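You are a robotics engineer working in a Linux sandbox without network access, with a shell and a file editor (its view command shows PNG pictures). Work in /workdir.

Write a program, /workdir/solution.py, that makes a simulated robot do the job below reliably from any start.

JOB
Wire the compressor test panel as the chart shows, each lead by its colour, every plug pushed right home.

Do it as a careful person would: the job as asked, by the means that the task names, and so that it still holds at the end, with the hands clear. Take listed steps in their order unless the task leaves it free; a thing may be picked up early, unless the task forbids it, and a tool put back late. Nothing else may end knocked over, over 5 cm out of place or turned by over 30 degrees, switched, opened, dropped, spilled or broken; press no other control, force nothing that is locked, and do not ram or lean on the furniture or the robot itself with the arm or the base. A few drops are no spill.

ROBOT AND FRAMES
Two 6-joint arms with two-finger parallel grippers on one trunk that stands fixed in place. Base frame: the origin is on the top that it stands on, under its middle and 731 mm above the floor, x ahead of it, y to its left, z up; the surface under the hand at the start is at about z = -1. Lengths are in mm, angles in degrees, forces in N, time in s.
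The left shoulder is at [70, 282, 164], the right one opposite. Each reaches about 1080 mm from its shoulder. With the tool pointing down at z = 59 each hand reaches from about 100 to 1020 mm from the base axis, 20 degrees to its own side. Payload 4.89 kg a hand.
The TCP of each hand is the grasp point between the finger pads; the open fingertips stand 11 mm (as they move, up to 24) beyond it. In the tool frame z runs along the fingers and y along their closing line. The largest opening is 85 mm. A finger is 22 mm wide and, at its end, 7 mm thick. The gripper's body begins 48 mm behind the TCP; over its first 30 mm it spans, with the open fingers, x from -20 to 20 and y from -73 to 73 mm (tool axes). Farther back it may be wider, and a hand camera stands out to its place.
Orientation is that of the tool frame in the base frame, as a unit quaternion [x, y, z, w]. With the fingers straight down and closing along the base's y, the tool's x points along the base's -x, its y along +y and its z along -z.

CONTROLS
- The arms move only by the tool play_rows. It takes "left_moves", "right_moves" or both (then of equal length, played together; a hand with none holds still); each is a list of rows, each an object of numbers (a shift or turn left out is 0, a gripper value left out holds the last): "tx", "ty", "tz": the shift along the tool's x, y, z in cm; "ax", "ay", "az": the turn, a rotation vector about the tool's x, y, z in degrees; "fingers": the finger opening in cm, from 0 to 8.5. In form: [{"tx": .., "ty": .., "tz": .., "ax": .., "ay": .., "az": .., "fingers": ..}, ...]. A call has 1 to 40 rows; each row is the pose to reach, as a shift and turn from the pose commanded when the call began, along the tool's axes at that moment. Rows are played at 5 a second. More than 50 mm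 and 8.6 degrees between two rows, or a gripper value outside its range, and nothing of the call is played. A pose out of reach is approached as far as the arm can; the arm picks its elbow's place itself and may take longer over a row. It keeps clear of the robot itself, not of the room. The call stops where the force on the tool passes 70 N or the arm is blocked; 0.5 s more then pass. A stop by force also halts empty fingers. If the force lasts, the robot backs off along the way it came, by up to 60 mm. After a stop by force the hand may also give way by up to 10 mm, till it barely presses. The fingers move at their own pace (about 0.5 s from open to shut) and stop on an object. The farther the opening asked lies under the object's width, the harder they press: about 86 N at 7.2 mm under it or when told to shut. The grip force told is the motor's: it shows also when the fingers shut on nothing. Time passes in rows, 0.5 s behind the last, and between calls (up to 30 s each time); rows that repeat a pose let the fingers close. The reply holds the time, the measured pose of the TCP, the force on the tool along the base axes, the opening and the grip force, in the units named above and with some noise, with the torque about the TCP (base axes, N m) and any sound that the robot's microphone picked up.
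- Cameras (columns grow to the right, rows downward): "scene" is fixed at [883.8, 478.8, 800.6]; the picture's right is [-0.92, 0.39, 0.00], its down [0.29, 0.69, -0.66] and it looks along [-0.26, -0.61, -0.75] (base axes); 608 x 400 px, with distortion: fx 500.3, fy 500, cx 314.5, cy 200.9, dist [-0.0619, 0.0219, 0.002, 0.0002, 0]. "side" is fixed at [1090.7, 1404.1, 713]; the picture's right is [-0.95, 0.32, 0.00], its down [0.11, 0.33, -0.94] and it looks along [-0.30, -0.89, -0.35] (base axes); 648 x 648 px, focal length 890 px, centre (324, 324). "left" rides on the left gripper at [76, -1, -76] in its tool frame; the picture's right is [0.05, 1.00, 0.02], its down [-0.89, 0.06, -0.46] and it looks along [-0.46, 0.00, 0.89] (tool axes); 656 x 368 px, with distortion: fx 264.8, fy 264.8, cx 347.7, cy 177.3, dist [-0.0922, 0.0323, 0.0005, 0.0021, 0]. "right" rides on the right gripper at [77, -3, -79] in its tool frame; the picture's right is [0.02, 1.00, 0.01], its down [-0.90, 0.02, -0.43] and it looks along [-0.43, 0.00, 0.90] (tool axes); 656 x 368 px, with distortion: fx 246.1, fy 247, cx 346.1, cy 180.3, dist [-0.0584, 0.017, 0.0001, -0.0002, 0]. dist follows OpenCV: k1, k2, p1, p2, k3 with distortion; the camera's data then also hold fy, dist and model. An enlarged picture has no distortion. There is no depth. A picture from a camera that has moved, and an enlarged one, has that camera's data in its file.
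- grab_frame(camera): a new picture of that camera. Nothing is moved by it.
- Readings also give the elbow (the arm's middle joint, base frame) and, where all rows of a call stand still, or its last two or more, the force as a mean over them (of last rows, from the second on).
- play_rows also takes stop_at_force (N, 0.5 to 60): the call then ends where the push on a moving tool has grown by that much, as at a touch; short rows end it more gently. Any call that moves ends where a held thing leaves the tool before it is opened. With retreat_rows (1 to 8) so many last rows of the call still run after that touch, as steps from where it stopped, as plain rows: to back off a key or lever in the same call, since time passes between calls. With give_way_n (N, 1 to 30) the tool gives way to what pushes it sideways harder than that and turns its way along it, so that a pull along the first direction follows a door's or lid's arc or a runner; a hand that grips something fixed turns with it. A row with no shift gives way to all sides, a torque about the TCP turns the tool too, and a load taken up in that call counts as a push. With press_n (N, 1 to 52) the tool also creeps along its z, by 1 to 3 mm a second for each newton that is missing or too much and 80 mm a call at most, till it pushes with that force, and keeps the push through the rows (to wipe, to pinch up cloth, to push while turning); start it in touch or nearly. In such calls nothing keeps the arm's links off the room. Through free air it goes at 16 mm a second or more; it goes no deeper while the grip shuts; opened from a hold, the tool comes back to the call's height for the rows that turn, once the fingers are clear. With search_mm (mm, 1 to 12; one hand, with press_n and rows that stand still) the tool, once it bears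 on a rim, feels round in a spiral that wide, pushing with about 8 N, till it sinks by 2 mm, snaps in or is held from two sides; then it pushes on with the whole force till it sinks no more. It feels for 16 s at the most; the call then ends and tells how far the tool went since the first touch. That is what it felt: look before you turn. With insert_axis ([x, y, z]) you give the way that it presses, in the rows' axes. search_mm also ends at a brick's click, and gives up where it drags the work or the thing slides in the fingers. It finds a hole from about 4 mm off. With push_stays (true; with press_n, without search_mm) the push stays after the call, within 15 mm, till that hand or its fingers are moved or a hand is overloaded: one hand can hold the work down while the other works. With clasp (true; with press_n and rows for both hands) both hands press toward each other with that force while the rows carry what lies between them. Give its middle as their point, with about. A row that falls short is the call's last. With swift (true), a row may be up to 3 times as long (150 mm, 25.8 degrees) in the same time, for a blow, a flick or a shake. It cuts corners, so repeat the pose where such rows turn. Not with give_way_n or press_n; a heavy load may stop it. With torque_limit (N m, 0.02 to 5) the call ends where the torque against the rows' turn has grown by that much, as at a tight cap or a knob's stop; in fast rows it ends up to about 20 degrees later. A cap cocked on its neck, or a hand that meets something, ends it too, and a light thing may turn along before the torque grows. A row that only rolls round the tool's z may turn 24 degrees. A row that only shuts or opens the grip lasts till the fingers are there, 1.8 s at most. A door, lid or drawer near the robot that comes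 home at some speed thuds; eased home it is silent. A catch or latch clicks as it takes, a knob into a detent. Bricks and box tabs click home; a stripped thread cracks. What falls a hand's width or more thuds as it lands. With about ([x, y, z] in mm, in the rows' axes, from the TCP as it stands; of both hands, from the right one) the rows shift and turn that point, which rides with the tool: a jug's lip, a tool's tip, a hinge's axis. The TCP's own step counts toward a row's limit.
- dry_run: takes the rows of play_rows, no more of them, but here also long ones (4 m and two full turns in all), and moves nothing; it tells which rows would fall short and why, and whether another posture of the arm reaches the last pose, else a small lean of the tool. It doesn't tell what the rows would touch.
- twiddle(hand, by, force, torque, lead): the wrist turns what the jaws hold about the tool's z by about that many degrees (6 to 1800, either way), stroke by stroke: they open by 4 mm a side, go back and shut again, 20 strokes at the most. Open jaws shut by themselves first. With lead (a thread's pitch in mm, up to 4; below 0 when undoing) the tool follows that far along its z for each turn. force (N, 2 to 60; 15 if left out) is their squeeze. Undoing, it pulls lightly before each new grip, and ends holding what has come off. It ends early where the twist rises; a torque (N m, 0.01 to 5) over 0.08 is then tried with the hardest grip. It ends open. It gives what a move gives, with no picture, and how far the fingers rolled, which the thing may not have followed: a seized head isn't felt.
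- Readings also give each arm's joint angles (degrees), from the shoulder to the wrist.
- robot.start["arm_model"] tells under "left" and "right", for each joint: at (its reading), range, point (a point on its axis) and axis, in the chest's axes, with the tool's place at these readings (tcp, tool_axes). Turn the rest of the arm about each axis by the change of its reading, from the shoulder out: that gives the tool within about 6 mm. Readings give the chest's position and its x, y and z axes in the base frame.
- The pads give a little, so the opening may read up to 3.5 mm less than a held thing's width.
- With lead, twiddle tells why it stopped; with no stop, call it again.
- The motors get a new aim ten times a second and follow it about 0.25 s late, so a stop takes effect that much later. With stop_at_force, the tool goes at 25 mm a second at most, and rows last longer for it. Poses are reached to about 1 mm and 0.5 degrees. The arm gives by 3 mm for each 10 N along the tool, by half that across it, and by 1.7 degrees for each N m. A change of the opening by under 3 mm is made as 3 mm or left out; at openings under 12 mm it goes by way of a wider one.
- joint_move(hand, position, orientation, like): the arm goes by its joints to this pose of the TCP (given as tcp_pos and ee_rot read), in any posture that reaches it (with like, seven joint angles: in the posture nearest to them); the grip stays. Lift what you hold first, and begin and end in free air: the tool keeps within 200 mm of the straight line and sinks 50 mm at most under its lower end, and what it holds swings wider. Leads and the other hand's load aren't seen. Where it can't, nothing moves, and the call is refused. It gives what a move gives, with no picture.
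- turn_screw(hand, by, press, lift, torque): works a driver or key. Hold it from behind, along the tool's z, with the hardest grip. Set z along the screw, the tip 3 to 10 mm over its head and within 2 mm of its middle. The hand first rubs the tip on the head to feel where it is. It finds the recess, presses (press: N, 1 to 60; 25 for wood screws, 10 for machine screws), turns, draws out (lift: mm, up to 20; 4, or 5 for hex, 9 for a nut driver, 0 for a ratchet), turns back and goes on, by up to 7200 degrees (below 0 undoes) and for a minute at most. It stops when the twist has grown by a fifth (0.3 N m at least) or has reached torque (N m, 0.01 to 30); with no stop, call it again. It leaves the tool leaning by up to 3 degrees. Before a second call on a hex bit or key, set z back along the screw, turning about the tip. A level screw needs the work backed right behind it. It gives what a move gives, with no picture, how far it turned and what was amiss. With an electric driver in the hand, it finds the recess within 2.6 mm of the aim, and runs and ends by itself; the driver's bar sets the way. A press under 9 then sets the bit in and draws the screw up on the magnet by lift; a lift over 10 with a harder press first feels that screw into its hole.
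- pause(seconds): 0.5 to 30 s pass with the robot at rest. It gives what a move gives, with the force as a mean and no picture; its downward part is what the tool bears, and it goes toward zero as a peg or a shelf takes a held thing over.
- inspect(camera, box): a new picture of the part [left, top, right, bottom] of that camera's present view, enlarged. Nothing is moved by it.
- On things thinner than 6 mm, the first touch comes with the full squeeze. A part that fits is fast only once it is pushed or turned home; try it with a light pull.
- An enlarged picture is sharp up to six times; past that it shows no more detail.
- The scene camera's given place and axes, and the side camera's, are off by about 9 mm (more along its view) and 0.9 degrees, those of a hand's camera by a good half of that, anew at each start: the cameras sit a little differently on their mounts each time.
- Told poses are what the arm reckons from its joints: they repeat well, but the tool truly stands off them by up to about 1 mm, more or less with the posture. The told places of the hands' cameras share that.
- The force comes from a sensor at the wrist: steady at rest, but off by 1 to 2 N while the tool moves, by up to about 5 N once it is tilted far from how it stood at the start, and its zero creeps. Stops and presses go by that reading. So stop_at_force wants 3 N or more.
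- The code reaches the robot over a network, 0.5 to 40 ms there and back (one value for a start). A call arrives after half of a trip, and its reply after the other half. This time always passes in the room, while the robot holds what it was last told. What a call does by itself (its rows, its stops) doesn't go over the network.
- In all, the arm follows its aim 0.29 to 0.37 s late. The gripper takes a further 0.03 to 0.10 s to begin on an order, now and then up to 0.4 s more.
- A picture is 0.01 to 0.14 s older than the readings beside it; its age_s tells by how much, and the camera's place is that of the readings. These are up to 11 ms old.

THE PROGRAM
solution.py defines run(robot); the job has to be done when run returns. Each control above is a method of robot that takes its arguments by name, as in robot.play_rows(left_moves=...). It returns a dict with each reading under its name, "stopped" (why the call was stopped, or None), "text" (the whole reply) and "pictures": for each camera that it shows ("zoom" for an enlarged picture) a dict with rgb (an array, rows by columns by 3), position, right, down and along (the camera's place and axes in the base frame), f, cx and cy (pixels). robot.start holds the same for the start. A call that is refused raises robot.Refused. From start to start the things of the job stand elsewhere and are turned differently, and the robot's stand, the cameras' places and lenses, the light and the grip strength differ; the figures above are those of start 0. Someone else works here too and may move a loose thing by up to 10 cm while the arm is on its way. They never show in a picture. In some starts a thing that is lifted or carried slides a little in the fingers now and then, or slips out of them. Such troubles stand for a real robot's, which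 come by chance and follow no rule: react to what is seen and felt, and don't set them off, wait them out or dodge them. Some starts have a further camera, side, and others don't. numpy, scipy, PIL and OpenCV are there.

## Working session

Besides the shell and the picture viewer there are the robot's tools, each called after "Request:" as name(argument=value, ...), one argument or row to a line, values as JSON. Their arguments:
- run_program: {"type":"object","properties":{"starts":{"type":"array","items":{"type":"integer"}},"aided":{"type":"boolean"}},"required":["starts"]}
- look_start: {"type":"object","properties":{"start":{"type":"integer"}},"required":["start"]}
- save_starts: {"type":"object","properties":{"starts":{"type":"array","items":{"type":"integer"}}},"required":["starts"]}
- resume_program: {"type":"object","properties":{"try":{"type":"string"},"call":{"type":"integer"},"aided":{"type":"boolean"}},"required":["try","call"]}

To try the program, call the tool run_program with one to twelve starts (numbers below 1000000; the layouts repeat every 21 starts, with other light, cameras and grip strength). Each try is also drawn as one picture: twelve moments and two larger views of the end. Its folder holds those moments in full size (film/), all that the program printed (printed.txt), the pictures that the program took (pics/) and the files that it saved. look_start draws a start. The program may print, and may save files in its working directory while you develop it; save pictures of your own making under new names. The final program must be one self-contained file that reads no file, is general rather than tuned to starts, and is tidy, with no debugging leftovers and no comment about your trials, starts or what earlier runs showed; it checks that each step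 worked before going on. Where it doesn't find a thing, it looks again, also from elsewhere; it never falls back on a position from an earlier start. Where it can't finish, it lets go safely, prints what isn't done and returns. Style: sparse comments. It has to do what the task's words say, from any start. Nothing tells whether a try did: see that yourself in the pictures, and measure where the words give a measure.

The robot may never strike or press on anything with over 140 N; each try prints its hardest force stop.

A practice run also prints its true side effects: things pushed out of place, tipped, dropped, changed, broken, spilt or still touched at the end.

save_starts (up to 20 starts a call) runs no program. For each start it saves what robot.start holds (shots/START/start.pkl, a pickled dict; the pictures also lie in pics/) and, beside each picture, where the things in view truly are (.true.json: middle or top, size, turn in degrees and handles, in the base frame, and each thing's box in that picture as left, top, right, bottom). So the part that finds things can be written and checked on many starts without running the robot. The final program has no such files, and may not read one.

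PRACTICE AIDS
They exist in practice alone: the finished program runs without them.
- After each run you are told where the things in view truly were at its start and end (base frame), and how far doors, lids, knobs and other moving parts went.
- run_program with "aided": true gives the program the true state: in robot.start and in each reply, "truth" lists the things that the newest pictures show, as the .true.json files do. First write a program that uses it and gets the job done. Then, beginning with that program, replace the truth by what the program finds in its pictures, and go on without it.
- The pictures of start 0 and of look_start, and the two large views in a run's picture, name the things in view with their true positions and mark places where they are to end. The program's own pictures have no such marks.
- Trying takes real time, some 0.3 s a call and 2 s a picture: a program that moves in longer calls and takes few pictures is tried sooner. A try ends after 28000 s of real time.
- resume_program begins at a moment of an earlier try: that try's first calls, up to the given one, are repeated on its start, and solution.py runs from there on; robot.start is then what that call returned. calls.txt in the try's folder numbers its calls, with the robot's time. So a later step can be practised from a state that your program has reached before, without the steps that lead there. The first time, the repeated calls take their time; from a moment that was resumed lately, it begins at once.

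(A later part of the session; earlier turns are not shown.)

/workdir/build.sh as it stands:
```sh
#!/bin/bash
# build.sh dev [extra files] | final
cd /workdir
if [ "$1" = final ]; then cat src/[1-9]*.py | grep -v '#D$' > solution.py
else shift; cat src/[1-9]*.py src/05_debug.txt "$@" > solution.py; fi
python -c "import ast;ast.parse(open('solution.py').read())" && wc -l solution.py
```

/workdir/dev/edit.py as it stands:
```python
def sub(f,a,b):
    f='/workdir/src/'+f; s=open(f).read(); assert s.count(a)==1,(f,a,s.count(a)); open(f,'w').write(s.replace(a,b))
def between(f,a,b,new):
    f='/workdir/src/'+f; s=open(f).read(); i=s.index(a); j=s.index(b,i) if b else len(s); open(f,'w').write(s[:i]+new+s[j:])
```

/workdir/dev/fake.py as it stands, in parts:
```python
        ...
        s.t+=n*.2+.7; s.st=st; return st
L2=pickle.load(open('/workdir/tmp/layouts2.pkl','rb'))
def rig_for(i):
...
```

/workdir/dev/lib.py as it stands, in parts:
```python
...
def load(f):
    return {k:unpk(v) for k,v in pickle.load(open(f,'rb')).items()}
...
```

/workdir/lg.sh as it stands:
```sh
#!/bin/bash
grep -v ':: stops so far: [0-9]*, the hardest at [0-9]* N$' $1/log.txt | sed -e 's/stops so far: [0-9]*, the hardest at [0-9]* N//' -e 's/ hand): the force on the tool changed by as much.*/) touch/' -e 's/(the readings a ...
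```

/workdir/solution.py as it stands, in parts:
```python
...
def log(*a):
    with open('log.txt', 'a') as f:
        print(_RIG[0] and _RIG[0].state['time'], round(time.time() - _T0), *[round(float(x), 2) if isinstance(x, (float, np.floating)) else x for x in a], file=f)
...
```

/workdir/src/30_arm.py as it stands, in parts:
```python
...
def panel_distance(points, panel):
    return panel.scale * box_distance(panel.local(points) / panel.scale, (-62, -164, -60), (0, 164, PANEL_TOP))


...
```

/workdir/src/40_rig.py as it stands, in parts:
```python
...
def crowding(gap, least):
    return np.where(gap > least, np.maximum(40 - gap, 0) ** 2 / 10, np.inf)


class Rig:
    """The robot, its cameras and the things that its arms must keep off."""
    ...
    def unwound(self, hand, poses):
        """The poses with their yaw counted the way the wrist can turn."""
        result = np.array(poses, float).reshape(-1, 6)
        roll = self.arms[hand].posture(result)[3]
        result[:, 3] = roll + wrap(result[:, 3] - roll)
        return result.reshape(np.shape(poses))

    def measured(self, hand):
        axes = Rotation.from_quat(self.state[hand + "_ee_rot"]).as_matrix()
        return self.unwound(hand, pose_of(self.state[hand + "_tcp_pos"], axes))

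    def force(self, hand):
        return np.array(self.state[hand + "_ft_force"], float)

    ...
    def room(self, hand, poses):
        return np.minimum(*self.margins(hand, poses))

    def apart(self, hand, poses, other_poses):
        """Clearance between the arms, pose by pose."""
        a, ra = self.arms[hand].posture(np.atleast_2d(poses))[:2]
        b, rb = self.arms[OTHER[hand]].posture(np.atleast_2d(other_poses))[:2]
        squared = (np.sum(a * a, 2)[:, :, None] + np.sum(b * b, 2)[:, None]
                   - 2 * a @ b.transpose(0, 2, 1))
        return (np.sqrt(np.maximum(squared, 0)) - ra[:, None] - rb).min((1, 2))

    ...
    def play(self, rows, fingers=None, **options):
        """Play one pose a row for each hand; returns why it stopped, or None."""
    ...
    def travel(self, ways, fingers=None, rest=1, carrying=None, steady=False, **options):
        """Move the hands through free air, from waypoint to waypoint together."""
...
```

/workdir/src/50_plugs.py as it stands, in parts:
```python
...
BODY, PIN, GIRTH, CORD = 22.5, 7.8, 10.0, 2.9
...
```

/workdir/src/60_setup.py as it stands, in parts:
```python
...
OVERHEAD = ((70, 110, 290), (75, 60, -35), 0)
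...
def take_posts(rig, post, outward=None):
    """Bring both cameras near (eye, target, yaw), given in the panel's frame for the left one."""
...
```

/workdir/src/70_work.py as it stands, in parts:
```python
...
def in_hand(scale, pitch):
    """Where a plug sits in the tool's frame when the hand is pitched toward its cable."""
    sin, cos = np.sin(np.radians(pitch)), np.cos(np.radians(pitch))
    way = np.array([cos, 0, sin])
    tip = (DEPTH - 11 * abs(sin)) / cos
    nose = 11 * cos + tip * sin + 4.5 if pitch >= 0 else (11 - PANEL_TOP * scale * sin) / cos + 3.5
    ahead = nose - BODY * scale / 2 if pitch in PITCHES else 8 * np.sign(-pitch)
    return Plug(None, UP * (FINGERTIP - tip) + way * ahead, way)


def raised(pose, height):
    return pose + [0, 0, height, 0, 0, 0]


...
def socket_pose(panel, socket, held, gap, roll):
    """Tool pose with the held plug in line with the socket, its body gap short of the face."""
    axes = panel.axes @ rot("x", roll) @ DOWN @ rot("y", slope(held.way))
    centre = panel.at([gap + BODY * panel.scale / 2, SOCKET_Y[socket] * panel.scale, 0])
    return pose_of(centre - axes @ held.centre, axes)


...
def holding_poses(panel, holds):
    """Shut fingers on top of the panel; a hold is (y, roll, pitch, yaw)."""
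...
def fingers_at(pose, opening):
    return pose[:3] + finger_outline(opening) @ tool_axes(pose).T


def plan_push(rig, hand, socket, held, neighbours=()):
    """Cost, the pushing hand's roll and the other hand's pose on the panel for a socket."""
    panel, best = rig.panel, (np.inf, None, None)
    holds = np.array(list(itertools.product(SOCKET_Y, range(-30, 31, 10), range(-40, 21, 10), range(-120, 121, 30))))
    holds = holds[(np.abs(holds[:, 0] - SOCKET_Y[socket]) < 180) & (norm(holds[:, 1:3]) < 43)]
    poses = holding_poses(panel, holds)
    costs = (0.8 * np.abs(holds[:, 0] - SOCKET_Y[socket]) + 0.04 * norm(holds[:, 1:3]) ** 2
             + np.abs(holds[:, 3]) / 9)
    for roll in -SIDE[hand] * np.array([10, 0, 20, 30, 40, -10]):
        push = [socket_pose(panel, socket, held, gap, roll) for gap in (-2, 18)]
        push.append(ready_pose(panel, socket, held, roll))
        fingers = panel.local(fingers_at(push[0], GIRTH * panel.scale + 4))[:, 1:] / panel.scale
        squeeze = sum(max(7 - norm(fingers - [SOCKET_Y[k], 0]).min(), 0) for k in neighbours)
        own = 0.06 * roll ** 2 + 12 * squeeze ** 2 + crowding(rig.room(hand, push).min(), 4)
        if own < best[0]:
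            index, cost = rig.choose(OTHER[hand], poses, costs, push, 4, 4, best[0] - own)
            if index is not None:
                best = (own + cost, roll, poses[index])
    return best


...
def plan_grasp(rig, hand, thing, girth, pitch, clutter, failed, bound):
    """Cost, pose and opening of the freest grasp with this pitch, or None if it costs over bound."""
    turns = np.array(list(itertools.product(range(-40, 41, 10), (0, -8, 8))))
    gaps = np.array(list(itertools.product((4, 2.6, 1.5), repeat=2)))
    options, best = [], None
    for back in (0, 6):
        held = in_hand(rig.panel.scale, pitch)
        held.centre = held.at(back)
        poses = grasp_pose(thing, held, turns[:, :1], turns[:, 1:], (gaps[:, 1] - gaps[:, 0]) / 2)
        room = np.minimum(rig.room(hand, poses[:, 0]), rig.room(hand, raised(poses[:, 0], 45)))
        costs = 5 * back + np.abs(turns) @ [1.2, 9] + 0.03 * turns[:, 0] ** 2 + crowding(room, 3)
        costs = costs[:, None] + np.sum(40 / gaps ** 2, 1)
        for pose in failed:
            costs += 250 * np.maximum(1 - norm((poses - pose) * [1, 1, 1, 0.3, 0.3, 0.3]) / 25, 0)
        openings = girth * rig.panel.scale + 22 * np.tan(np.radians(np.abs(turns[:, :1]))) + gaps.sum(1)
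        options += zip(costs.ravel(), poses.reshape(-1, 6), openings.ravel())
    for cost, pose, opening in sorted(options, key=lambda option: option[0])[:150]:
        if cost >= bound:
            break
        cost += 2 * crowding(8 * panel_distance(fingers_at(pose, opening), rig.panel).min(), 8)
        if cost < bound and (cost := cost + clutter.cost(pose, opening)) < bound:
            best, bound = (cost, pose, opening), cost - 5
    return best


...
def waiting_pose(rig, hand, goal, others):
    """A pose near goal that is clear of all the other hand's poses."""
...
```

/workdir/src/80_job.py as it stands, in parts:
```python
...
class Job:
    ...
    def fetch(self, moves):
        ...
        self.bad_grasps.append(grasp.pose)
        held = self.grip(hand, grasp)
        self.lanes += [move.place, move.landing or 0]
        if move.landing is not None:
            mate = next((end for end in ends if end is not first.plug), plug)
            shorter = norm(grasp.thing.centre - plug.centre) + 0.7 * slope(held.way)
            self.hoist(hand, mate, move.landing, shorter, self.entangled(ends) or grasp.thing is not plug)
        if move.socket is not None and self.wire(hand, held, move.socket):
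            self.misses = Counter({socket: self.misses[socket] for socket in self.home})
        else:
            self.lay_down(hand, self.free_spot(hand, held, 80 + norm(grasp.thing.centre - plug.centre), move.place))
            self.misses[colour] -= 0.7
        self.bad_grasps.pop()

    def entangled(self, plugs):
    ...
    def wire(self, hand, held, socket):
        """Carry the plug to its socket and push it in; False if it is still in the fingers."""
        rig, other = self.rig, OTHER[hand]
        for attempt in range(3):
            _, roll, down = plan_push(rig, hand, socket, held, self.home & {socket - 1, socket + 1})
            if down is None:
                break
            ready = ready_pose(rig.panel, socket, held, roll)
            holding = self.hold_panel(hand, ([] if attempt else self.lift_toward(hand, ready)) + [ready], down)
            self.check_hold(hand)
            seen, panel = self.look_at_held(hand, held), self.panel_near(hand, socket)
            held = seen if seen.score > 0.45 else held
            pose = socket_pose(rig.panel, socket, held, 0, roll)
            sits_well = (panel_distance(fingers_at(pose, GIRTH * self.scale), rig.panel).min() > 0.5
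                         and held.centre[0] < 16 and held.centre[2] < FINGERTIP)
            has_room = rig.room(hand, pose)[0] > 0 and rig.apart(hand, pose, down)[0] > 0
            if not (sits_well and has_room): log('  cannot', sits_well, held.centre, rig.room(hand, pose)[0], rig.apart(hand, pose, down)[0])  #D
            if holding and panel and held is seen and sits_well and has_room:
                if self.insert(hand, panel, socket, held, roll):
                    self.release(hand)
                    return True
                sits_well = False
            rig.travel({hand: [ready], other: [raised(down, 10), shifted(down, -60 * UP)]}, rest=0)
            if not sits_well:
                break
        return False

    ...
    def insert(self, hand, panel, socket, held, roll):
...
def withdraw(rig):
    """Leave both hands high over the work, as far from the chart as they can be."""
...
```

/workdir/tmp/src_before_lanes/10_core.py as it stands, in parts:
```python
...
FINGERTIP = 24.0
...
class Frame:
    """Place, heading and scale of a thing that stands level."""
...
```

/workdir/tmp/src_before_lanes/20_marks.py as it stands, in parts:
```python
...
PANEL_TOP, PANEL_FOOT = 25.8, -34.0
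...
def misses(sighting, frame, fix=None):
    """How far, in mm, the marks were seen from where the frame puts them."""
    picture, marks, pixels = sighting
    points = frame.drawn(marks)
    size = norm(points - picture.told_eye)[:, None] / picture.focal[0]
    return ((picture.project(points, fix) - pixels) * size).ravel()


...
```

Request:
run_program(
  starts=[0,12,18],
  aided=true,
)

```text
start 0: the program ran to its end; ended at 560 s after 327 calls; force stops 1, the hardest at 70 N; side effects: none; picture: runs/021_start0/film.png
truly, at the start (base frame, mm): black test lead middle [604.0, 94.0, 13.0]; black bullet plug middle [508.0, 70.0, 17.0], turned 101.0 degrees; black bullet plug middle [508.0, 110.0, 17.0], turned 100.0 degrees; red test lead middle [637.0, -160.0, 15.0]; red bullet plug middle [587.0, -170.0, 18.0], turned 67.0 degrees; red bullet plug middle [526.0, -198.0, 17.0], turned 92.0 degrees; yellow test lead middle [611.0, 146.0, 13.0]; yellow bullet plug middle [510.0, 143.0, 17.0], turned 88.0 degrees; yellow bullet plug middle [524.0, 176.0, 17.0], turned 58.0 degrees; blue test lead middle [626.0, -131.0, 18.0]; blue bullet plug middle [543.0, -175.0, 18.0], turned 71.0 degrees; blue bullet plug middle [527.0, -125.0, 16.0], turned 113.0 degrees; white test lead middle [614.0, -80.0, 16.0]; white bullet plug middle [514.0, -33.0, 16.0], turned 57.0 degrees; white bullet plug middle [564.0, -7.0, 16.0], turned 53.0 degrees; wiring job board middle [554.0, -7.0, 5.0], turned 93.0 degrees
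truly, at the end (base frame, mm): black test lead middle [586.0, -123.0, 28.0]; black bullet plug middle [499.0, -188.0, 51.0], turned 93.0 degrees; black bullet plug middle [494.0, -70.0, 50.0], turned 92.0 degrees; red test lead middle [585.0, -88.0, 29.0]; red bullet plug middle [497.0, -155.0, 50.0], turned 92.0 degrees; red bullet plug middle [492.0, -37.0, 51.0], turned 91.0 degrees; yellow test lead middle [578.0, -33.0, 32.0]; yellow bullet plug middle [496.0, -122.0, 51.0], turned 93.0 degrees; yellow bullet plug middle [489.0, 48.0, 51.0], turned 92.0 degrees; blue test lead middle [581.0, 39.0, 29.0]; blue bullet plug middle [491.0, -4.0, 51.0], turned 92.0 degrees; blue bullet plug middle [487.0, 81.0, 51.0], turned 92.0 degrees; white test lead middle [577.0, 131.0, 32.0]; white bullet plug middle [486.0, 114.0, 51.0], turned 92.0 degrees; white bullet plug middle [484.0, 166.0, 51.0], turned 92.0 degrees; compressor test panel middle [441.0, -13.0, 46.0], turned 92.0 degrees
All plugs are home.

start 12: the program ran to its end; ended at 814 s after 458 calls; force stops 0; side effects: none; picture: runs/021_start12/film.png
truly, at the start (base frame, mm): black test lead middle [642.0, -139.0, 8.0]; black bullet plug middle [535.0, -139.0, 11.0], turned 93.0 degrees; black bullet plug middle [568.0, -84.0, 11.0], turned 76.0 degrees; red test lead middle [542.0, -417.0, 8.0]; red bullet plug middle [480.0, -371.0, 11.0], turned 47.0 degrees; red bullet plug middle [448.0, -380.0, 11.0], turned 37.0 degrees; yellow test lead middle [599.0, -52.0, 8.0]; yellow bullet plug middle [498.0, -7.0, 11.0], turned 62.0 degrees; yellow bullet plug middle [534.0, -5.0, 11.0], turned 71.0 degrees; blue test lead middle [582.0, -291.0, 8.0]; blue bullet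 plug middle [487.0, -277.0, 11.0], turned 89.0 degrees; blue bullet plug middle [494.0, -256.0, 11.0], turned 84.0 degrees; white test lead middle [617.0, -231.0, 8.0]; white bullet plug middle [500.0, -228.0, 11.0], turned 86.0 degrees; white bullet plug middle [569.0, -154.0, 11.0], turned 79.0 degrees; wiring chart middle [215.0, -94.0, 126.0], turned 78.0 degrees
truly, at the end (base frame, mm): black test lead middle [536.0, -307.0, 24.0]; black bullet plug middle [440.0, -349.0, 44.0], turned 84.0 degrees; black bullet plug middle [452.0, -235.0, 44.0], turned 85.0 degrees; red test lead middle [539.0, -270.0, 22.0]; red bullet plug middle [443.0, -317.0, 44.0], turned 84.0 degrees; red bullet plug middle [455.0, -204.0, 44.0], turned 84.0 degrees; yellow test lead middle [535.0, -209.0, 31.0]; yellow bullet plug middle [464.0, -122.0, 44.0], turned 71.0 degrees; yellow bullet plug middle [447.0, -285.0, 44.0], turned 86.0 degrees; blue test lead middle [547.0, -139.0, 24.0]; blue bullet plug middle [468.0, -90.0, 43.0], turned 84.0 degrees; blue bullet plug middle [459.0, -172.0, 43.0], turned 84.0 degrees; white test lead middle [560.0, -43.0, 23.0]; white bullet plug middle [476.0, -8.0, 44.0], turned 83.0 degrees; white bullet plug middle [472.0, -58.0, 44.0], turned 85.0 degrees; compressor test panel middle [409.0, -173.0, 39.0], turned 84.0 degrees
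All plugs are home.

start 18: the program ran to its end; ended at 589 s after 344 calls; force stops 1, the hardest at 95 N; side effects: none; picture: runs/021_start18/film.png
truly, at the start (base frame, mm): black test lead middle [368.0, 171.0, 7.0]; black bullet plug middle [281.0, 104.0, 10.0], turned 129.0 degrees; black bullet plug middle [275.0, 178.0, 10.0], turned 100.0 degrees; red test lead middle [529.0, -50.0, 8.0]; red bullet plug middle [450.0, -66.0, 10.0], turned 95.0 degrees; red bullet plug middle [466.0, -136.0, 10.0], turned 134.0 degrees; yellow test lead middle [247.0, 272.0, 8.0]; yellow bullet plug middle [223.0, 170.0, 11.0], turned -170.0 degrees; yellow bullet plug middle [232.0, 197.0, 10.0], turned -168.0 degrees; blue test lead middle [497.0, -49.0, 10.0]; blue bullet plug middle [398.0, -85.0, 10.0], turned 90.0 degrees; blue bullet plug middle [408.0, -45.0, 10.0], turned 110.0 degrees; white test lead middle [428.0, 97.0, 7.0]; white bullet plug middle [332.0, 44.0, 10.0], turned 128.0 degrees; white bullet plug middle [343.0, 99.0, 10.0], turned 115.0 degrees; wiring job board middle [329.0, 46.0, -2.0], turned 132.0 degrees
truly, at the end (base frame, mm): black test lead middle [421.0, -27.0, 26.0]; black bullet plug middle [395.0, -135.0, 45.0], turned 131.0 degrees; black bullet plug middle [318.0, -46.0, 45.0], turned 131.0 degrees; red test lead middle [406.0, -17.0, 32.0]; red bullet plug middle [296.0, -21.0, 44.0], turned 130.0 degrees; red bullet plug middle [373.0, -110.0, 44.0], turned -49.0 degrees; yellow test lead middle [357.0, 38.0, 24.0]; yellow bullet plug middle [351.0, -85.0, 44.0], turned 132.0 degrees; yellow bullet plug middle [241.0, 43.0, 45.0], turned 131.0 degrees; blue test lead middle [324.0,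 73.0, 32.0]; blue bullet plug middle [219.0, 68.0, 44.0], turned 130.0 degrees; blue bullet plug middle [276.0, 5.0, 44.0], turned -51.0 degrees; white test lead middle [240.0, 175.0, 23.0]; white bullet plug middle [164.0, 132.0, 44.0], turned 131.0 degrees; white bullet plug middle [197.0, 93.0, 44.0], turned 132.0 degrees; compressor test panel middle [241.0, -34.0, 39.0], turned 131.0 degrees
Trying again: the fingers did not get hold of the yellow lead
All plugs are home.
```

```bash
cd /workdir; ./lg.sh runs/021_start0 150 | grep -v -e close -e ' shut' -e 'heard: snap' | head -64
```

```text
0.0 rough [492.17 -3.41 48. 3. 1.17] [174.15 -35.39 264.73 -0.14 1.01]
14.9 cal True [480.35 -9.97 51.08 2.98 1.18] [190.68 -27.88 263.6 0.4 1. ] ['black', 'red', 'yellow', 'black', 'red', 'blue', 'yellow', 'blue', 'white
29.8 loose whi0.93(33,-24,-33,-36) yel0.91(38,151,-34,-5) yel0.90(53,183,-34,-36) whi0.89(84,-1,-33,-40) red0.88(37,-189,-34,0) blu0.86(54,-167,-31,-2
29.8 grasp 274 white left None 410.0 460.0 [ 84 -1 -33] 0 plug 20.01 [-37 0 0] 19.83
39.8 grasp 259 white left None 410.0 460.0 [ 84 -1 -34] 0 plug 5.0 [-37 1 1] 19.83
45.6 hoist -24 -24 0 False [[0, 0], [0, 0], [0, 0], [0, 0], [0, 0], [0, 0]]
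64.4 :: stopped in row 5 (left) touch
64.4 laid [ 81.66 460. -26.03] -1.84 11.7
70.7 loose whi0.95(80,459,-45,13) whi0.92(146,412,-45,20) blu0.88(41,-116,-33,19) red0.86(37,-189,-33,-1) blu0.85(55,-167,-31,-22) yel0.84(54,182,-33,
70.7 grasp 286 blue left None 300.0 350.0 [ 41 -116 -33] 8 plug 17.24 [22 -3 7] 19.83
82.5 grasp 278 blue left None 300.0 350.0 [ 41 -116 -32] 0 plug 13.38 [21 0 0] 19.83
88.5 hoist -167 -167 0 False [[0, 0], [-15, -1], [0, 0], [0, 0], [0, 0], [0, 0]]
107.8 :: stopped in row 5 (left) touch
107.8 laid [ 82.81 350. -26.24] 0.45 12.0
114.1 loose whi0.96(80,460,-45,14) red0.90(36,-189,-34,-1) whi0.88(146,413,-45,20) blu0.88(79,350,-44,10) yel0.86(39,151,-34,-4) blu0.84(139,307,-45,-
114.1 grasp 194 red right 4 -110.0 -110.0 [ 36 -189 -34] 0 plug 19.18 [1 0 0] 19.83
125.7 grasp 182 red right 4 -110.0 -110.0 [ 37 -189 -34] 0 plug 7.57 [1 0 0] 19.83
131.7 hoist -166 -166 0 False [[0, 0], [0, 0], [0, 0], [0, 0], [0, 0], [0, 0]]
150.0 press [-1.4 0.7 10.9] [ 0. 0. -6.] [ 0.03 0.03 -0.92 -0.2 -0.11 0.15]
151.7 press [-9.3 4.9 37. ] [ 0.76 -0.77 -16.74] [-0.07 0.13 -1.12 -0.2 -0.06 0.25]
151.7 held 0.81 [-0.68 -0. -0.53] 0.54 [2 9 0]
154.9 push 2.5 [ 5.66 0.1 -0.46] [11.73 2.09 -3.8 ] [-9.13 5.38 37.3 ]
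156.0 push -2.07 [ 3.35 0.02 -0.06] [19.88 1.06 -6.4 ] [-9.24 5.29 37.5 ]
157.3 push -7.6 [-0.35 0.01 -0.06] [24.05 2.25 -7.4 ] [-9.24 5.29 37.1 ]
163.3 loose whi0.93(80,460,-45,12) whi0.90(146,413,-44,20) blu0.90(78,349,-43,10) yel0.88(38,151,-33,-4) red0.86(99,-86,-33,7) yel0.84(54,182,-33,-34)
163.3 grasp 104 red right 1 None -110.0 [ 99 -86 -33] 8 plug 21.09 [10 -1 7] 19.83
174.3 grasp 84 red right 1 None -110.0 [100 -86 -34] 0 plug 5.0 [9 0 0] 19.83
185.4 press [-1.4 2.5 9.2] [ 0. 0. -6.] [-0.68 0.05 -1.23 -0.05 -0.25 -0.16]
187.2 press [-8.1 7.4 33.9] [ 0.8 -0.53 -17.2 ] [-0.78 0.15 -1.43 -0.05 -0.2 -0.06]
188.3 press [-6.9 7.2 41.8] [ -0.12 0.31 -20.91] [-0.88 0.15 -1.43 0.05 -0.3 -0.27]
188.3 held 0.82 [0.21 0. 0.16] -0.19 [3 9 0]
191.4 push 2.5 [ 5.37 -0.23 0.06] [12.27 2.86 -4.5 ] [-6.5 7.75 42. ]
192.6 push -1.93 [ 3.26 -0.32 0.56] [19.05 2.41 -6.2 ] [-6.62 7.46 41.8 ]
193.9 push -7.67 [ 0.07 -0.15 0.66] [25.46 2.47 -6.1 ] [-7.02 7.38 42. ]
199.6 loose whi0.96(79,460,-45,13) whi0.91(145,413,-44,20) blu0.90(78,350,-43,10) yel0.89(38,151,-33,-4) blu0.84(139,307,-44,-9) yel0.83(53,183,-33,-3
199.6 grasp 242 black right 0 60.0 60.0 [ 32 77 -34] 8 plug 19.15 [ 6 -1 9] 19.83
210.4 grasp 263 black right 0 60.0 60.0 [ 33 77 -33] 8 plug 18.96 [ 8 -1 9] 18.43
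216.3 hoist 77 77 5 False [[0, 0], [0, 0], [0, 0], [0, 0], [0, 0], [0, 0]]
228.5 way 2 31 [ 59.24 500. 63.94 500. 30.86]
235.6 press [-1.3 1.5 9.4] [ 0. 0. -6.] [-0.31 0.57 -1.46 0.08 -0.21 -0.29]
237.3 press [-6.6 8.6 31. ] [ 0.79 -1.51 -16.64] [-0.51 0.77 -1.66 0.08 -0.21 -0.29]
238.4 press [-7.9 9.8 38.9] [ 0.12 -0.8 -20.8 ] [-0.51 0.77 -1.66 0.08 -0.32 -0.26]
238.4 held 0.72 [-0.11 -0. 0.15] 1.15 [3 9 8]
241.6 push 2.5 [ 5.62 -0.31 0.21] [10.95 2.75 -4. ] [-7.5 9.99 39.3 ]
242.7 push -2.26 [ 3.92 -0.12 0.61] [19.76 2.6 -4.3 ] [-7.32 9.58 39.2 ]
244.0 push -7.82 [ 0.1 -0.43 0.81] [26.02 3.79 -6.4 ] [-7.69 10.2 39.8 ]
245.3 push -14.32 [-4.02 -0.82 0.51] [34.76 4.25 -9. ] [-11.14 9.38 40.1 ]
251.1 panel 36 [-1.16 -1.1 -0.03 -0.5 -0. ]
251.1 seat C red 0.48 -0.68
251.1 loose whi0.95(77,462,-44,14) whi0.91(143,415,-44,22) blu0.89(76,351,-43,10) yel0.84(53,184,-33,-33) blu0.84(137,309,-45,-9) yel0.83(38,152,-33,-
251.1 grasp 136 black left 3 None 60.0 [143 41 -34] 0 plug 5.07 [-70 1 0] 19.83
262.7 grasp 84 black left 3 None 60.0 [143 41 -35] 0 plug 5.0 [-71 -3 -1] 19.83
275.5 press [-2.6 0.1 12.5] [ 0. 0. -6.] [-0.18 -0.64 -1.18 0.08 -0.08 0.52]
277.2 press [-9.2 -4.2 38.1] [ 0.45 0.93 -16.27] [-0.38 -0.64 -1.28 0.08 -0.4 0.6 ]
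277.2 held 0.64 [-0.89 0. -1. ] -4.28 [ 2 -10 0]
280.4 push 2.5 [ 5.47 -0.06 0.26] [10.98 -0.76 0.6 ] [-8.97 -3.83 37.8 ]
281.5 push -2.26 [ 2.87 -0.15 0.56] [16.16 -1.18 0.1 ] [-9.26 -3.62 37.7 ]
282.8 push -8.71 [-0.23 0.08 0.36] [28.7 -3. -2.9] [-9.46 -3.61 37.9 ]
288.8 seat C red 0.48 -0.33
288.8 seat T1 red 0.53 -0.33
288.8 loose whi0.94(77,462,-44,14) blu0.90(76,351,-43,11) yel0.88(38,152,-33,-4) whi0.86(143,415,-44,22) blu0.86(137,309,-45,-9) yel0.85(53,184,-33,-3
288.8 grasp 202 yellow right 2 60.0 60.0 [ 38 152 -33] 0 plug 10.1 [-2 0 0] 19.83
299.6 grasp 217 yellow right 2 60.0 60.0 [ 39 152 -33] 0 plug 24.75 [-2 0 1] 19.83
305.5 hoist 184 184 0 False [[0, 0], [15, 1], [0, 0], [0, 0], [0, 0], [0, 0]]
```

```bash
cd /workdir && for s in 0 12 18; do echo == $s; ./lg.sh runs/021_start$s 200 | grep -e FAILED -e '::' -e cannot -e AGAIN -e seat -e ' panel' -e local -e laid -e landed| grep -v -e 'heard: snap *$' -e ') touch'; done
```

```text
== 0
64.4 laid [ 81.66 460. -26.03] -1.84 11.7
107.8 laid [ 82.81 350. -26.24] 0.45 12.0
251.1 panel 36 [-1.16 -1.1 -0.03 -0.5 -0. ]
251.1 seat C red 0.48 -0.68
288.8 seat C red 0.48 -0.33
288.8 seat T1 red 0.53 -0.33
339.8 seat C red 0.47 -0.5
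339.8 seat T1 red 0.6 -0.54
362.6 :: stopped in row 27 (right hand): the force on the tool passed its limit at 70 N 
380.3 seat C red 0.51 -0.52
380.3 seat T1 red 0.54 -0.43
430.6 seat C red 0.51 -0.61
430.6 seat T1 red 0.6 -0.53
466.0 seat C red 0.48 -0.64
466.0 seat T1 red 0.59 -0.44
515.8 seat C red 0.48 -0.42
515.8 seat T1 red 0.58 -0.48
551.8 seat C red 0.5 -0.61
551.8 seat T1 red 0.48 -0.43
== 12
63.2 laid [ 82.83 460. -24.5 ] -0.24 11.5
117.4 laid [117.04 350. -25. ] -1.8 2.7
164.2 cannot False [ 8.29 0. 20.16] 71.74 15.23
170.1 laid [ 83.82 -60. -11.85] 1.84 11.5
214.0 cannot False [ 3.57 -0. 19.11] 94.69 18.73
219.9 laid [ 62.95 -60. -14.57] 0.4 11.1
354.4 seat C red 0.48 -0.3
378.4 cannot False [ 2.42 -0. 19.79] 118.13 24.62
383.8 laid [ 82.84 60. -13.43] -0.39 11.5
390.3 seat C red 0.47 -0.28
423.1 seat C red 0.44 -0.33
423.1 seat T1 red 0.46 -0.34
458.6 cannot False [ 2.94 -0. 19.87] 101.93 27.19
464.4 laid [ 82.21 60. -13.95] 0.96 11.5
470.5 seat C red 0.47 -0.41
470.5 seat T1 red 0.47 -0.51
506.0 cannot False [ 3.24 -0. 19.24] 99.3 27.09
511.9 laid [ 82.65 60. -14.33] 1.34 11.1
518.0 seat C red 0.47 -0.33
518.0 seat T1 red 0.47 -0.29
553.4 cannot False [ 3.09 -0. 19.5 ] 99.55 26.93
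559.3 laid [ 82.8 60. -13.87] 0.0 11.1
565.4 seat C red 0.46 -0.45
565.4 seat T1 red 0.49 -0.46
611.1 seat C red 0.45 -0.21
611.1 seat T1 red 0.46 -0.34
647.6 seat C red 0.44 -0.68
647.6 seat T1 red 0.45 -0.36
692.3 seat C red 0.46 -0.37
692.3 seat T1 red 0.45 -0.47
692.3 seat FAN white 0.57 1.12
726.1 seat C red 0.47 -0.38
726.1 seat T1 red 0.45 -0.59
726.1 seat FAN white 0.56 1.01
771.5 seat C red 0.45 -0.44
771.5 seat T1 red 0.47 -0.43
771.5 seat FAN white 0.61 1.11
803.4 seat C red 0.44 -0.29
803.4 seat T1 red 0.4 -0.36
803.4 seat FAN white 0.74 1.04
== 18
65.3 laid [ 82.74 -290. -26.08] -0.36 11.5
107.4 laid [ 106.58 -100. -13.2 ] 11.27 11.5
279.5 :: stopped in row 2 (left hand): the force on the tool passed its limit at 95 N 
285.6 panel 34 [-1.53 -2.58 -0.01 -0.28 0. ]
285.6 seat T2B blue 0.65 0.45
302.3 landed [-0.3 -0.11 3.15 -0.17 0.02 -0.06] [-3.5 0.7 8.2] 38.4
307.5 FAILED the fingers did not get hold of the yellow lead
394.5 panel 35 [-1.31 -2.67 0.04 -0.74 -0. ]
487.0 seat T2B blue 0.68 1.0
579.1 seat T1 black 0.45 -0.52
```

```bash
cd /workdir && ./lg.sh runs/021_start18 200 | grep -B12 -A3 '95 N'; ./lg.sh runs/021_start0 200 | grep -B3 -A6 'at 70 N'; ./lg.sh runs/021_start12 220 | grep -e grasp -e held -e cannot -e hoist | head -48
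```

```text
244.1 push -10.89 [-0.75 0.14 0.72] [36.87 1.71 -0.1 ] [-13.43 -4.34 40.6 ]
249.2 loose yel0.89(103,-107,-32,-3) red0.88(56,-227,-33,5) red0.87(91,-166,-33,-36) blu0.87(120,6,-33,28) bla0.75(79,-290,-44,3) bla0.66(98,-358,-45,15) yel0.43(115,-89,-31,2)
249.2 grasp 96 blue right 5 None 10.0 [120 6 -33] 0 plug 17.44 [70 0 0] 19.82
259.4 close [('blue', 0.92, 0), ('blue', 0.92, 0), ('blue', 0.43, 9), ('blue', 0.92, 0), ('blue', 0.92, 0), ('blue', 0.43, 9)]
259.4 grasp 84 blue right 5 None 10.0 [121 6 -33] 0 plug 5.0 [70 1 0] 19.82
265.4 shut 9.73 [-1.2 0. 0.8]
271.2 press [-1.4 2.4 11.1] [ 0. 0. -6.] [-0.17 -0.51 -1.69 0.32 0.1 0.27]
272.9 press [-8.4 8.6 39.2] [ 1.09 0.29 -16.69] [-0.27 -0.51 -1.89 0.32 0.14 0.5 ]
272.9 held 0.83 [-0.15 0. -0.1 ] -1.65 [42 7 6]
276.0 push 2.5 [ 5.72 -0.17 0.37] [10.92 -0.27 -1.3 ] [-0.62 11.72 39.1 ]
277.1 push -2.27 [ 3.6 -0.28 0.97] [21.34 2.2 -4.1 ] [-0.82 11.36 39.1 ]
278.4 push -7.44 [ 2.62 -0.48 1.27] [33.68 3.07 -7.2 ] [-1.44 11.11 38.8 ]
279.5 :: stopped in row 2 (left hand): the force on the tool passed its limit at 95 N 
279.5 push -12.01 [-2.6 -0.9 1.27] [-3.87 0.79 -2.6 ] [-0.53 1.95 5. ]
285.6 panel 34 [-1.53 -2.58 -0.01 -0.28 0. ]
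285.6 seat T2B blue 0.65 0.45
350.6 close [('yellow', 0.93, 0), ('yellow', 0.94, 1), ('yellow', 0.93, 1), ('yellow', 0.92, 1), ('yellow', 0.41, 10)]
350.6 grasp 84 yellow left 6 None 60.0 [ 81 41 -34] 0 plug 5.0 [-56 0 0] 19.83
356.4 shut 10.14 [-0.5 0.4 2. ]
362.6 :: stopped in row 27 (right hand): the force on the tool passed its limit at 70 N 
362.6 press [0.7 0.8 0. ] [-0.79 -0.74 -0.9 ] [-0.79 -0.74 -0.9 0.14 0.13 -0.03]
362.6 held 0.74 [ 0.2 -0. -0.14] -0.48 [ 2 -9 0]
367.0 press [-3.6 -2.9 12.4] [ 0. 0. -6.] [-0.49 0.16 -1. 0.14 0.03 -0.09]
368.7 press [-10.7 -4.8 36.3] [ 0.29 0.47 -16.2 ] [-0.39 0.06 -1.1 0.14 0.13 -0.03]
368.7 held 0.74 [-0.03 0. -0.84] 0.92 [ 2 -9 0]
371.9 push 2.5 [5.35 0.14 0.39] [11.74 -1.69 -3.1 ] [-10.29 -4.27 36.2 ]
29.4 grasp 324 white left None 410.0 460.0 [ 62 -44 -32] 8 plug 66.68 [-4 0 7] 19.44
39.4 grasp 354 white left None 410.0 460.0 [ 62 -44 -32] 0 plug 100.87 [-4 0 0] 18.04
45.3 hoist 36 36 0 False [[0, 0], [-15, 2], [0, 0], [0, 0], [0, 0], [0, 0]]
69.3 grasp 421 blue left None 300.0 350.0 [109 -75 -33] 0 cable 36.53 [-7 0 0] 14.75
81.4 grasp 449 blue left None 300.0 350.0 [ 93 -74 -33] 0 cable 64.8 [-10 0 0] 14.75
88.1 hoist -94 -94 33 True [[0, 0], [-15, 2], [0, 0], [0, 0], [0, 0], [0, 0]]
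123.1 grasp 609 red left 1 -60.0 -60.0 [ 56 -189 -32] -12 plug 53.27 [-44 -9 -9] 19.44
136.2 grasp 803 red left 1 -60.0 -60.0 [ 56 -189 -31] -12 plug 247.55 [-35 -6 -9] 23.32
143.5 hoist -201 -201 -8 False [[-30, 3], [-32, -10], [-15, 2], [-15, 2], [-15, 2], [0, 0]]
164.2 held 0.63 [0.14 0. 0.09] 0.75 [ -1 -40 -8]
164.2 cannot False [ 8.29 0. 20.16] 71.74 15.23
176.8 grasp 471 red left 1 -60.0 -60.0 [ 81 -63 -30] 0 plug 22.34 [-28 -4 -7] 19.44
187.6 grasp 523 red left 1 -60.0 -60.0 [ 81 -63 -30] 0 plug 75.26 [-38 -6 -7] 23.32
193.8 hoist -88 -88 0 False [[-15, 2], [-30, 3], [-15, 2], [-15, 2], [-15, 2], [0, 0]]
214.0 held 0.63 [0.68 0. 0.5 ] -3.03 [ -6 -39 4]
214.0 cannot False [ 3.57 -0. 19.11] 94.69 18.73
226.7 grasp 462 red left 1 -60.0 -60.0 [ 60 -61 -32] 0 plug 13.49 [-26 -1 -2] 19.44
237.3 grasp 486 red left 1 -60.0 -60.0 [ 60 -61 -31] 8 plug 34.34 [-36 3 4] 23.31
243.2 hoist -66 -66 5 False [[-15, 2], [-30, 3], [-15, 2], [-15, 2], [-15, 2], [0, 0]]
262.6 held 0.7 [0.19 0. 0.14] -1.75 [-6 0 7]
274.8 grasp 172 red left 4 None -60.0 [120 -62 -33] 0 plug 36.94 [9 0 0] 23.31
285.2 grasp 166 red left 4 None -60.0 [120 -62 -32] 0 plug 31.44 [0 0 0] 19.43
297.1 held 0.61 [-0.02 -0. 0.5 ] 0.15 [ -6 -10 1]
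307.9 grasp 538 black left 0 60.0 60.0 [ 86 48 -32] 0 plug 16.25 [-1 0 0] 19.43
318.3 grasp 543 black left 0 60.0 60.0 [ 86 47 -33] 0 plug 5.0 [-1 0 0] 19.43
323.8 hoist 47 47 0 False [[0, 0], [-15, 2], [0, 0], [0, 0], [0, 0], [0, 0]]
342.6 held 0.6 [ 0.27 -0. 0.21] -1.82 [-5 0 0]
354.4 grasp 198 black left 3 None 60.0 [108 44 -32] 0 plug 16.17 [-74 1 0] 19.43
365.3 grasp 165 black left 3 None 60.0 [108 43 -33] 0 plug 5.0 [-75 -1 0] 19.43
378.4 held 0.56 [-0.43 0. 0.07] -2.21 [ -6 -19 2]
378.4 cannot False [ 2.42 -0. 19.79] 118.13 24.62
390.3 grasp 205 black left 3 None 60.0 [ 79 58 -33] 0 plug 18.84 [-52 0 0] 19.43
401.0 grasp 175 black left 3 None 60.0 [ 79 58 -32] 0 plug 6.6 [-51 0 0] 19.43
413.5 held 0.57 [0.09 0. 0.75] -1.2 [ -6 -19 1]
423.1 grasp 412 yellow left 2 60.0 60.0 [ 70 180 -32] 0 plug 55.8 [-18 0 1] 18.03
433.2 grasp 416 yellow left 2 60.0 60.0 [ 71 180 -32] 0 plug 60.32 [-18 0 0] 18.03
438.9 hoist 174 174 0 False [[0, 0], [0, 0], [0, 0], [0, 0], [0, 0], [0, 0]]
458.6 held 0.66 [0.82 0. 0.65] -1.73 [ -6 -39 4]
458.6 cannot False [ 2.94 -0. 19.87] 101.93 27.19
470.5 grasp 373 yellow left 2 60.0 60.0 [ 78 60 -31] 0 plug 16.85 [-16 -1 -3] 19.44
480.9 grasp 365 yellow left 2 60.0 60.0 [ 78 60 -31] 0 plug 9.37 [-16 -1 -3] 19.44
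486.6 hoist 68 68 0 False [[0, 0], [-15, 2], [0, 0], [0, 0], [0, 0], [0, 0]]
506.0 held 0.64 [0.49 0. 0.42] -1.86 [ -6 -39 3]
506.0 cannot False [ 3.24 -0. 19.24] 99.3 27.09
518.0 grasp 371 yellow left 2 60.0 60.0 [ 79 59 -31] 0 plug 15.38 [-14 -1 -6] 19.43
528.4 grasp 361 yellow left 2 60.0 60.0 [ 80 58 -31] 0 plug 5.0 [-14 -1 -4] 19.43
533.9 hoist 52 52 0 False [[0, 0], [-15, 2], [0, 0], [0, 0], [0, 0], [0, 0]]
553.4 held 0.61 [ 0.3 -0. 0.21] -2.13 [ -6 -39 4]
```

```bash
cd /workdir && python - <<'EOF'
import sys,pickle; sys.path.insert(0,'dev')
from edit import *
sub('70_work.py',"    nose = 11 * cos + tip * sin + 4.5 if pitch >= 0 else (11 - PANEL_TOP * scale * sin) / cos + 3.5\n",
"    nose = 11 * cos + tip * sin + max(8 - pitch / 4, 4.5) if pitch >= 0 else 19 - pitch / 2.7\n")
sub('70_work.py',"""        own = 0.06 * roll ** 2 + 12 * squeeze ** 2 + crowding(rig.room(hand, push).min(), 4)
""","""        own = (0.06 * roll ** 2 + 12 * squeeze ** 2 + crowding(rig.room(hand, push).min(), 4)
               + crowding(10 * finger_room(panel, socket, held, roll), 5))
""")
sub('70_work.py',"def plan_push(","""def finger_room(panel, socket, held, roll):
    \"\"\"How far the fingers are from the panel once the plug is home.\"\"\"
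    return panel_distance(fingers_at(socket_pose(panel, socket, held, 0, roll), GIRTH * panel.scale), panel).min()


def plan_push(""")
sub('70_work.py',"for back in (0, 6):","for back in (0, 4, -3):")
sub('70_work.py',"costs = 5 * back + ","costs = 8 * abs(back) + ")
between('80_job.py',"            sits_well = (","            if holding and","""            sits_well = held.centre[0] < 17 and held.centre[2] < FINGERTIP
            has_room = min(finger_room(rig.panel, socket, held, roll) - 0.3, rig.room(hand, pose)[0],
                           rig.apart(hand, pose, down)[0]) > 0
            if not (sits_well and has_room): log('  cannot', finger_room(rig.panel, socket, held, roll), held.centre, rig.room(hand, pose)[0], rig.apart(hand, pose, down)[0])  #D
""")
sub('80_job.py',"""            self.misses = Counter({socket: self.misses[socket] for socket in self.home})
        else:
""","""            self.misses, self.bad_grasps = Counter({socket: self.misses[socket] for socket in self.home}), []
        else:
""")
sub('80_job.py',"            self.misses[colour] -= 0.7\n        self.bad_grasps.pop()\n","            self.misses[colour] -= 0.7\n")
L=pickle.load(open('tmp/layouts2.pkl','rb'))
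fr={round(float(pickle.load(open(f'shots/{k}/start.pkl','rb'))['left_tcp_pos'][0])):[list(map(float,L[k][0])),list(map(float,L[k][1]))] for k in (0,2,3)}
open('dev/main_press.py','w').write('''

FRAMES = %r
def run(robot):
    rig = Rig(robot)
    key = min(FRAMES, key=lambda k: abs(k - robot.start['left_tcp_pos'][0]))
    rig.panel, rig.chart = map(Frame.of, FRAMES[key])
    take_posts(rig, OVERHEAD)
    g = np.random.default_rng(key)
    hand = 'right'
    for n in range(24):
        kind = n %% 4
        hold = [g.choice([-122, -94, -50, -22, 6]), *[(10, -10), (0, 0), (10, -10), (20, -20)][kind], g.choice([30, 60]) if kind < 3 else 0]
        down = rig.unwound(hand, holding_poses(rig.panel, [hold])[0])
        wait = waiting_pose(rig, 'left', rig.aim['left'], [down, raised(down, 30)])
        rig.travel({hand: [raised(down, 14)], 'left': [wait]}, {hand: 4 if kind == 2 else 0}, rest=1)
        for rep in range(4):
            d = down + np.r_[g.normal(size=2), 0, 0, 0, 0]
            s = rig.play({hand: [raised(d, h) for h in (2, 0.7, -0.6, -2, -4, -6, -8.5, -11, -13.5, -16)]})
            log('T', kind, *hold, 'STOP' if s else 'ok', rig.force(hand), (rig.measured(hand) - d)[2])
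            s = rig.play({hand: [raised(d, h) for h in (-5, 4 if rep < 3 else 14)]})
    withdraw(rig)
''' % fr)
EOF
./build.sh dev dev/main_press.py
```

```text
1955 solution.py
```

Request:
run_program(
  starts=[0,2,3],
  aided=true,
)

```text
start 0: the program ran to its end; ended at 428 s after 218 calls; force stops 6, the hardest at 70 N; side effects: none; picture: runs/022_start0/film.png
truly, at the start (base frame, mm): black test lead middle [604.0, 94.0, 13.0]; black bullet plug middle [508.0, 70.0, 17.0], turned 101.0 degrees; black bullet plug middle [508.0, 110.0, 17.0], turned 100.0 degrees; red test lead middle [637.0, -160.0, 15.0]; red bullet plug middle [587.0, -170.0, 18.0], turned 67.0 degrees; red bullet plug middle [526.0, -198.0, 17.0], turned 92.0 degrees; yellow test lead middle [611.0, 146.0, 13.0]; yellow bullet plug middle [510.0, 143.0, 17.0], turned 88.0 degrees; yellow bullet plug middle [524.0, 176.0, 17.0], turned 58.0 degrees; blue test lead middle [626.0, -131.0, 18.0]; blue bullet plug middle [543.0, -175.0, 18.0], turned 71.0 degrees; blue bullet plug middle [527.0, -125.0, 16.0], turned 113.0 degrees; white test lead middle [614.0, -80.0, 16.0]; white bullet plug middle [514.0, -33.0, 16.0], turned 57.0 degrees; white bullet plug middle [564.0, -7.0, 16.0], turned 53.0 degrees; wiring job board middle [554.0, -7.0, 5.0], turned 93.0 degrees
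truly, at the end (base frame, mm): black test lead middle [606.0, 89.0, 13.0]; black bullet plug middle [508.0, 70.0, 17.0], turned 90.0 degrees; black bullet plug middle [510.0, 111.0, 17.0], turned 92.0 degrees; red test lead middle [640.0, -164.0, 15.0]; red bullet plug middle [591.0, -164.0, 18.0], turned 56.0 degrees; red bullet plug middle [528.0, -200.0, 17.0], turned 98.0 degrees; yellow test lead middle [612.0, 146.0, 13.0]; yellow bullet plug middle [512.0, 143.0, 17.0], turned 88.0 degrees; yellow bullet plug middle [524.0, 177.0, 17.0], turned 64.0 degrees; blue test lead middle [631.0, -134.0, 17.0]; blue bullet plug middle [548.0, -176.0, 18.0], turned 75.0 degrees; blue bullet plug middle [527.0, -123.0, 17.0], turned 102.0 degrees; white test lead middle [613.0, -84.0, 16.0]; white bullet plug middle [520.0, -35.0, 17.0], turned 53.0 degrees; white bullet plug middle [564.0, -2.0, 17.0], turned 47.0 degrees; compressor test panel middle [443.0, -11.0, 46.0], turned 93.0 degrees

start 2: the program ran to its end; ended at 418 s after 218 calls; force stops 5, the hardest at 70 N; side effects: none; picture: runs/022_start2/film.png
truly, at the start (base frame, mm): black test lead middle [654.0, 137.0, 9.0]; black bullet plug middle [578.0, 89.0, 12.0], turned 122.0 degrees; black bullet plug middle [548.0, 135.0, 12.0], turned 108.0 degrees; red test lead middle [625.0, -141.0, 9.0]; red bullet plug middle [524.0, -188.0, 12.0], turned 113.0 degrees; red bullet plug middle [538.0, -124.0, 12.0], turned 92.0 degrees; yellow test lead middle [629.0, 242.0, 7.0]; yellow bullet plug middle [549.0, 174.0, 12.0], turned 102.0 degrees; yellow bullet plug middle [544.0, 219.0, 12.0], turned 134.0 degrees; blue test lead middle [604.0, -47.0, 9.0]; blue bullet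 plug middle [511.0, -123.0, 12.0], turned 149.0 degrees; blue bullet plug middle [568.0, -84.0, 12.0], turned 137.0 degrees; white test lead middle [634.0, 30.0, 9.0]; white bullet plug middle [519.0, 14.0, 12.0], turned 101.0 degrees; white bullet plug middle [563.0, 51.0, 12.0], turned 90.0 degrees; compressor test panel middle [435.0, 5.0, 40.0], turned 95.0 degrees
truly, at the end (base frame, mm): black test lead middle [655.0, 138.0, 9.0]; black bullet plug middle [578.0, 88.0, 12.0], turned 120.0 degrees; black bullet plug middle [549.0, 135.0, 12.0], turned 104.0 degrees; red test lead middle [625.0, -142.0, 9.0]; red bullet plug middle [525.0, -188.0, 12.0], turned 109.0 degrees; red bullet plug middle [536.0, -122.0, 12.0], turned 95.0 degrees; yellow test lead middle [631.0, 242.0, 8.0]; yellow bullet plug middle [551.0, 175.0, 12.0], turned 106.0 degrees; yellow bullet plug middle [543.0, 220.0, 12.0], turned 129.0 degrees; blue test lead middle [610.0, -49.0, 9.0]; blue bullet plug middle [512.0, -117.0, 12.0], turned 134.0 degrees; blue bullet plug middle [567.0, -87.0, 12.0], turned 135.0 degrees; white test lead middle [636.0, 31.0, 9.0]; white bullet plug middle [522.0, 16.0, 12.0], turned 94.0 degrees; white bullet plug middle [562.0, 54.0, 12.0], turned 93.0 degrees; compressor test panel middle [437.0, 7.0, 40.0], turned 95.0 degrees

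start 3: the program ran to its end; ended at 406 s after 218 calls; force stops 1, the hardest at 70 N; side effects: none; picture: runs/022_start3/film.png
truly, at the start (base frame, mm): black test lead middle [610.0, 108.0, 9.0]; black bullet plug middle [551.0, 68.0, 13.0], turned 97.0 degrees; black bullet plug middle [482.0, 123.0, 13.0], turned 88.0 degrees; red test lead middle [637.0, -209.0, 9.0]; red bullet plug middle [593.0, -166.0, 13.0], turned 29.0 degrees; red bullet plug middle [533.0, -212.0, 13.0], turned 49.0 degrees; yellow test lead middle [566.0, 242.0, 6.0]; yellow bullet plug middle [521.0, 166.0, 13.0], turned 118.0 degrees; yellow bullet plug middle [490.0, 171.0, 13.0], turned 155.0 degrees; blue test lead middle [617.0, -25.0, 10.0]; blue bullet plug middle [589.0, -107.0, 13.0], turned 136.0 degrees; blue bullet plug middle [545.0, -111.0, 13.0], turned 152.0 degrees; white test lead middle [592.0, -15.0, 9.0]; white bullet plug middle [502.0, -46.0, 13.0], turned 55.0 degrees; white bullet plug middle [501.0, -1.0, 13.0], turned 119.0 degrees; blue shirt middle [440.0, -507.0, 42.0], its own corners (two of the hem, then the upper outer ends) [[414.0, -417.0, 1.0], [461.0, -514.0, -1.0], [298.0, -453.0, 10.0], [486.0, -428.0, -1.0]], the middle of its top edge [430.0, -622.0, 3.0], 12% lying open
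truly, at the end (base frame, mm): black test lead middle [606.0, 131.0, 9.0]; black bullet plug middle [549.0, 69.0, 13.0], turned 110.0 degrees; black bullet plug middle [485.0, 124.0, 13.0], turned 96.0 degrees; red test lead middle [645.0, -227.0, 8.0]; red bullet plug middle [596.0, -165.0, 13.0], turned 26.0 degrees; red bullet plug middle [542.0, -207.0, 13.0], turned 66.0 degrees; yellow test lead middle [567.0, 246.0, 6.0]; yellow bullet plug middle [522.0, 166.0, 13.0], turned 130.0 degrees; yellow bullet plug middle [492.0, 173.0, 13.0], turned 147.0 degrees; blue test lead middle [630.0, -28.0, 10.0]; blue bullet plug middle [594.0, -108.0, 13.0], turned 132.0 degrees; blue bullet plug middle [553.0, -105.0, 13.0], turned 146.0 degrees; white test lead middle [601.0, -19.0, 9.0]; white bullet plug middle [507.0, -43.0, 13.0], turned 69.0 degrees; white bullet plug middle [503.0, -1.0, 13.0], turned 98.0 degrees; compressor test panel middle [437.0, -29.0, 44.0], turned 102.0 degrees
```

```bash
cd /workdir && for s in 0 2 3; do ./lg.sh runs/022_start$s 130 | grep -e STOP -e '::' | sed 's/the force on the tool passed its limit//'; done; ./lg.sh runs/022_start0 | head -16 | awk 'NR%2'
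```

```text
87.6 :: stopped in row 7 (right hand):  at 70 N 
87.6 T 0 -50 10 -10 60 STOP [-0.2 0.5 2. ] -1.14
124.7 :: stopped in row 7 (right hand):  at 70 N 
124.7 T 2 -122 10 -10 60 STOP [-1.4 0. -3.1] -1.04
159.8 :: stopped in row 7 (right hand):  at 70 N 
159.8 T 0 -22 10 -10 60 STOP [0.9 1.3 0.1] -0.24
373.8 :: stopped in row 7 (right hand):  at 70 N 
373.8 T 0 -22 10 -10 30 STOP [0.4 1. 0. ] -1.24
390.9 :: stopped in row 10 (right hand):  at 70 N 
390.9 T 1 -50 0 0 60 STOP [ 1.6 -0.2 2.5] -1.02
406.7 :: stopped in row 7 (right hand):  at 70 N 
406.7 T 2 -22 10 -10 60 STOP [0.3 0.9 1.2] -0.94
79.4 :: stopped in row 7 (right hand):  at 70 N 
79.4 T 0 -50 10 -10 30 STOP [ 0.9 -1. 0.5] -0.86
116.5 :: stopped in row 6 (right hand):  at 70 N 
116.5 T 2 -94 10 -10 60 STOP [ 0.5 -0.5 -0.5] -0.66
117.5 :: stopped in row 2 (right hand):  at 70 N 
143.4 :: stopped in row 7 (right hand):  at 70 N 
143.4 T 0 -122 10 -10 30 STOP [-0.2 -0.8 1.6] -1.06
385.3 :: stopped in row 7 (right hand):  at 70 N 
385.3 T 2 -50 10 -10 60 STOP [ 0.4 -0.1 0. ] -0.76
345.9 :: stopped in row 6 (right hand):  at 70 N 
345.9 T 0 6 10 -10 30 STOP [-0.5 -0.3 2.7] 0.1
386.7 :: stopped in row 2 (right hand): the held thing left the tool; the commanded pose is now the measured one
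7.2 T 0 -22 10 -10 30 ok [-7.3 -5.4 33.6] -1.84
14.9 T 0 -22 10 -10 30 ok [-5.9 -2.2 33.4] -1.74
24.5 T 1 -50 0 0 60 ok [-10.5 -3.2 33.9] -1.22
32.1 T 1 -50 0 0 60 ok [-6.9 -3.7 34.6] -1.32
41.7 T 2 -22 10 -10 30 ok [-5.5 -6.3 34.8] -1.14
49.4 T 2 -22 10 -10 30 ok [-7. -6.8 32.5] -1.44
58.9 T 3 -50 20 -20 0 ok [-5.2 -0.7 30. ] -2.39
66.6 T 3 -50 20 -20 0 ok [-5.5 -1.2 29.8] -2.49
```

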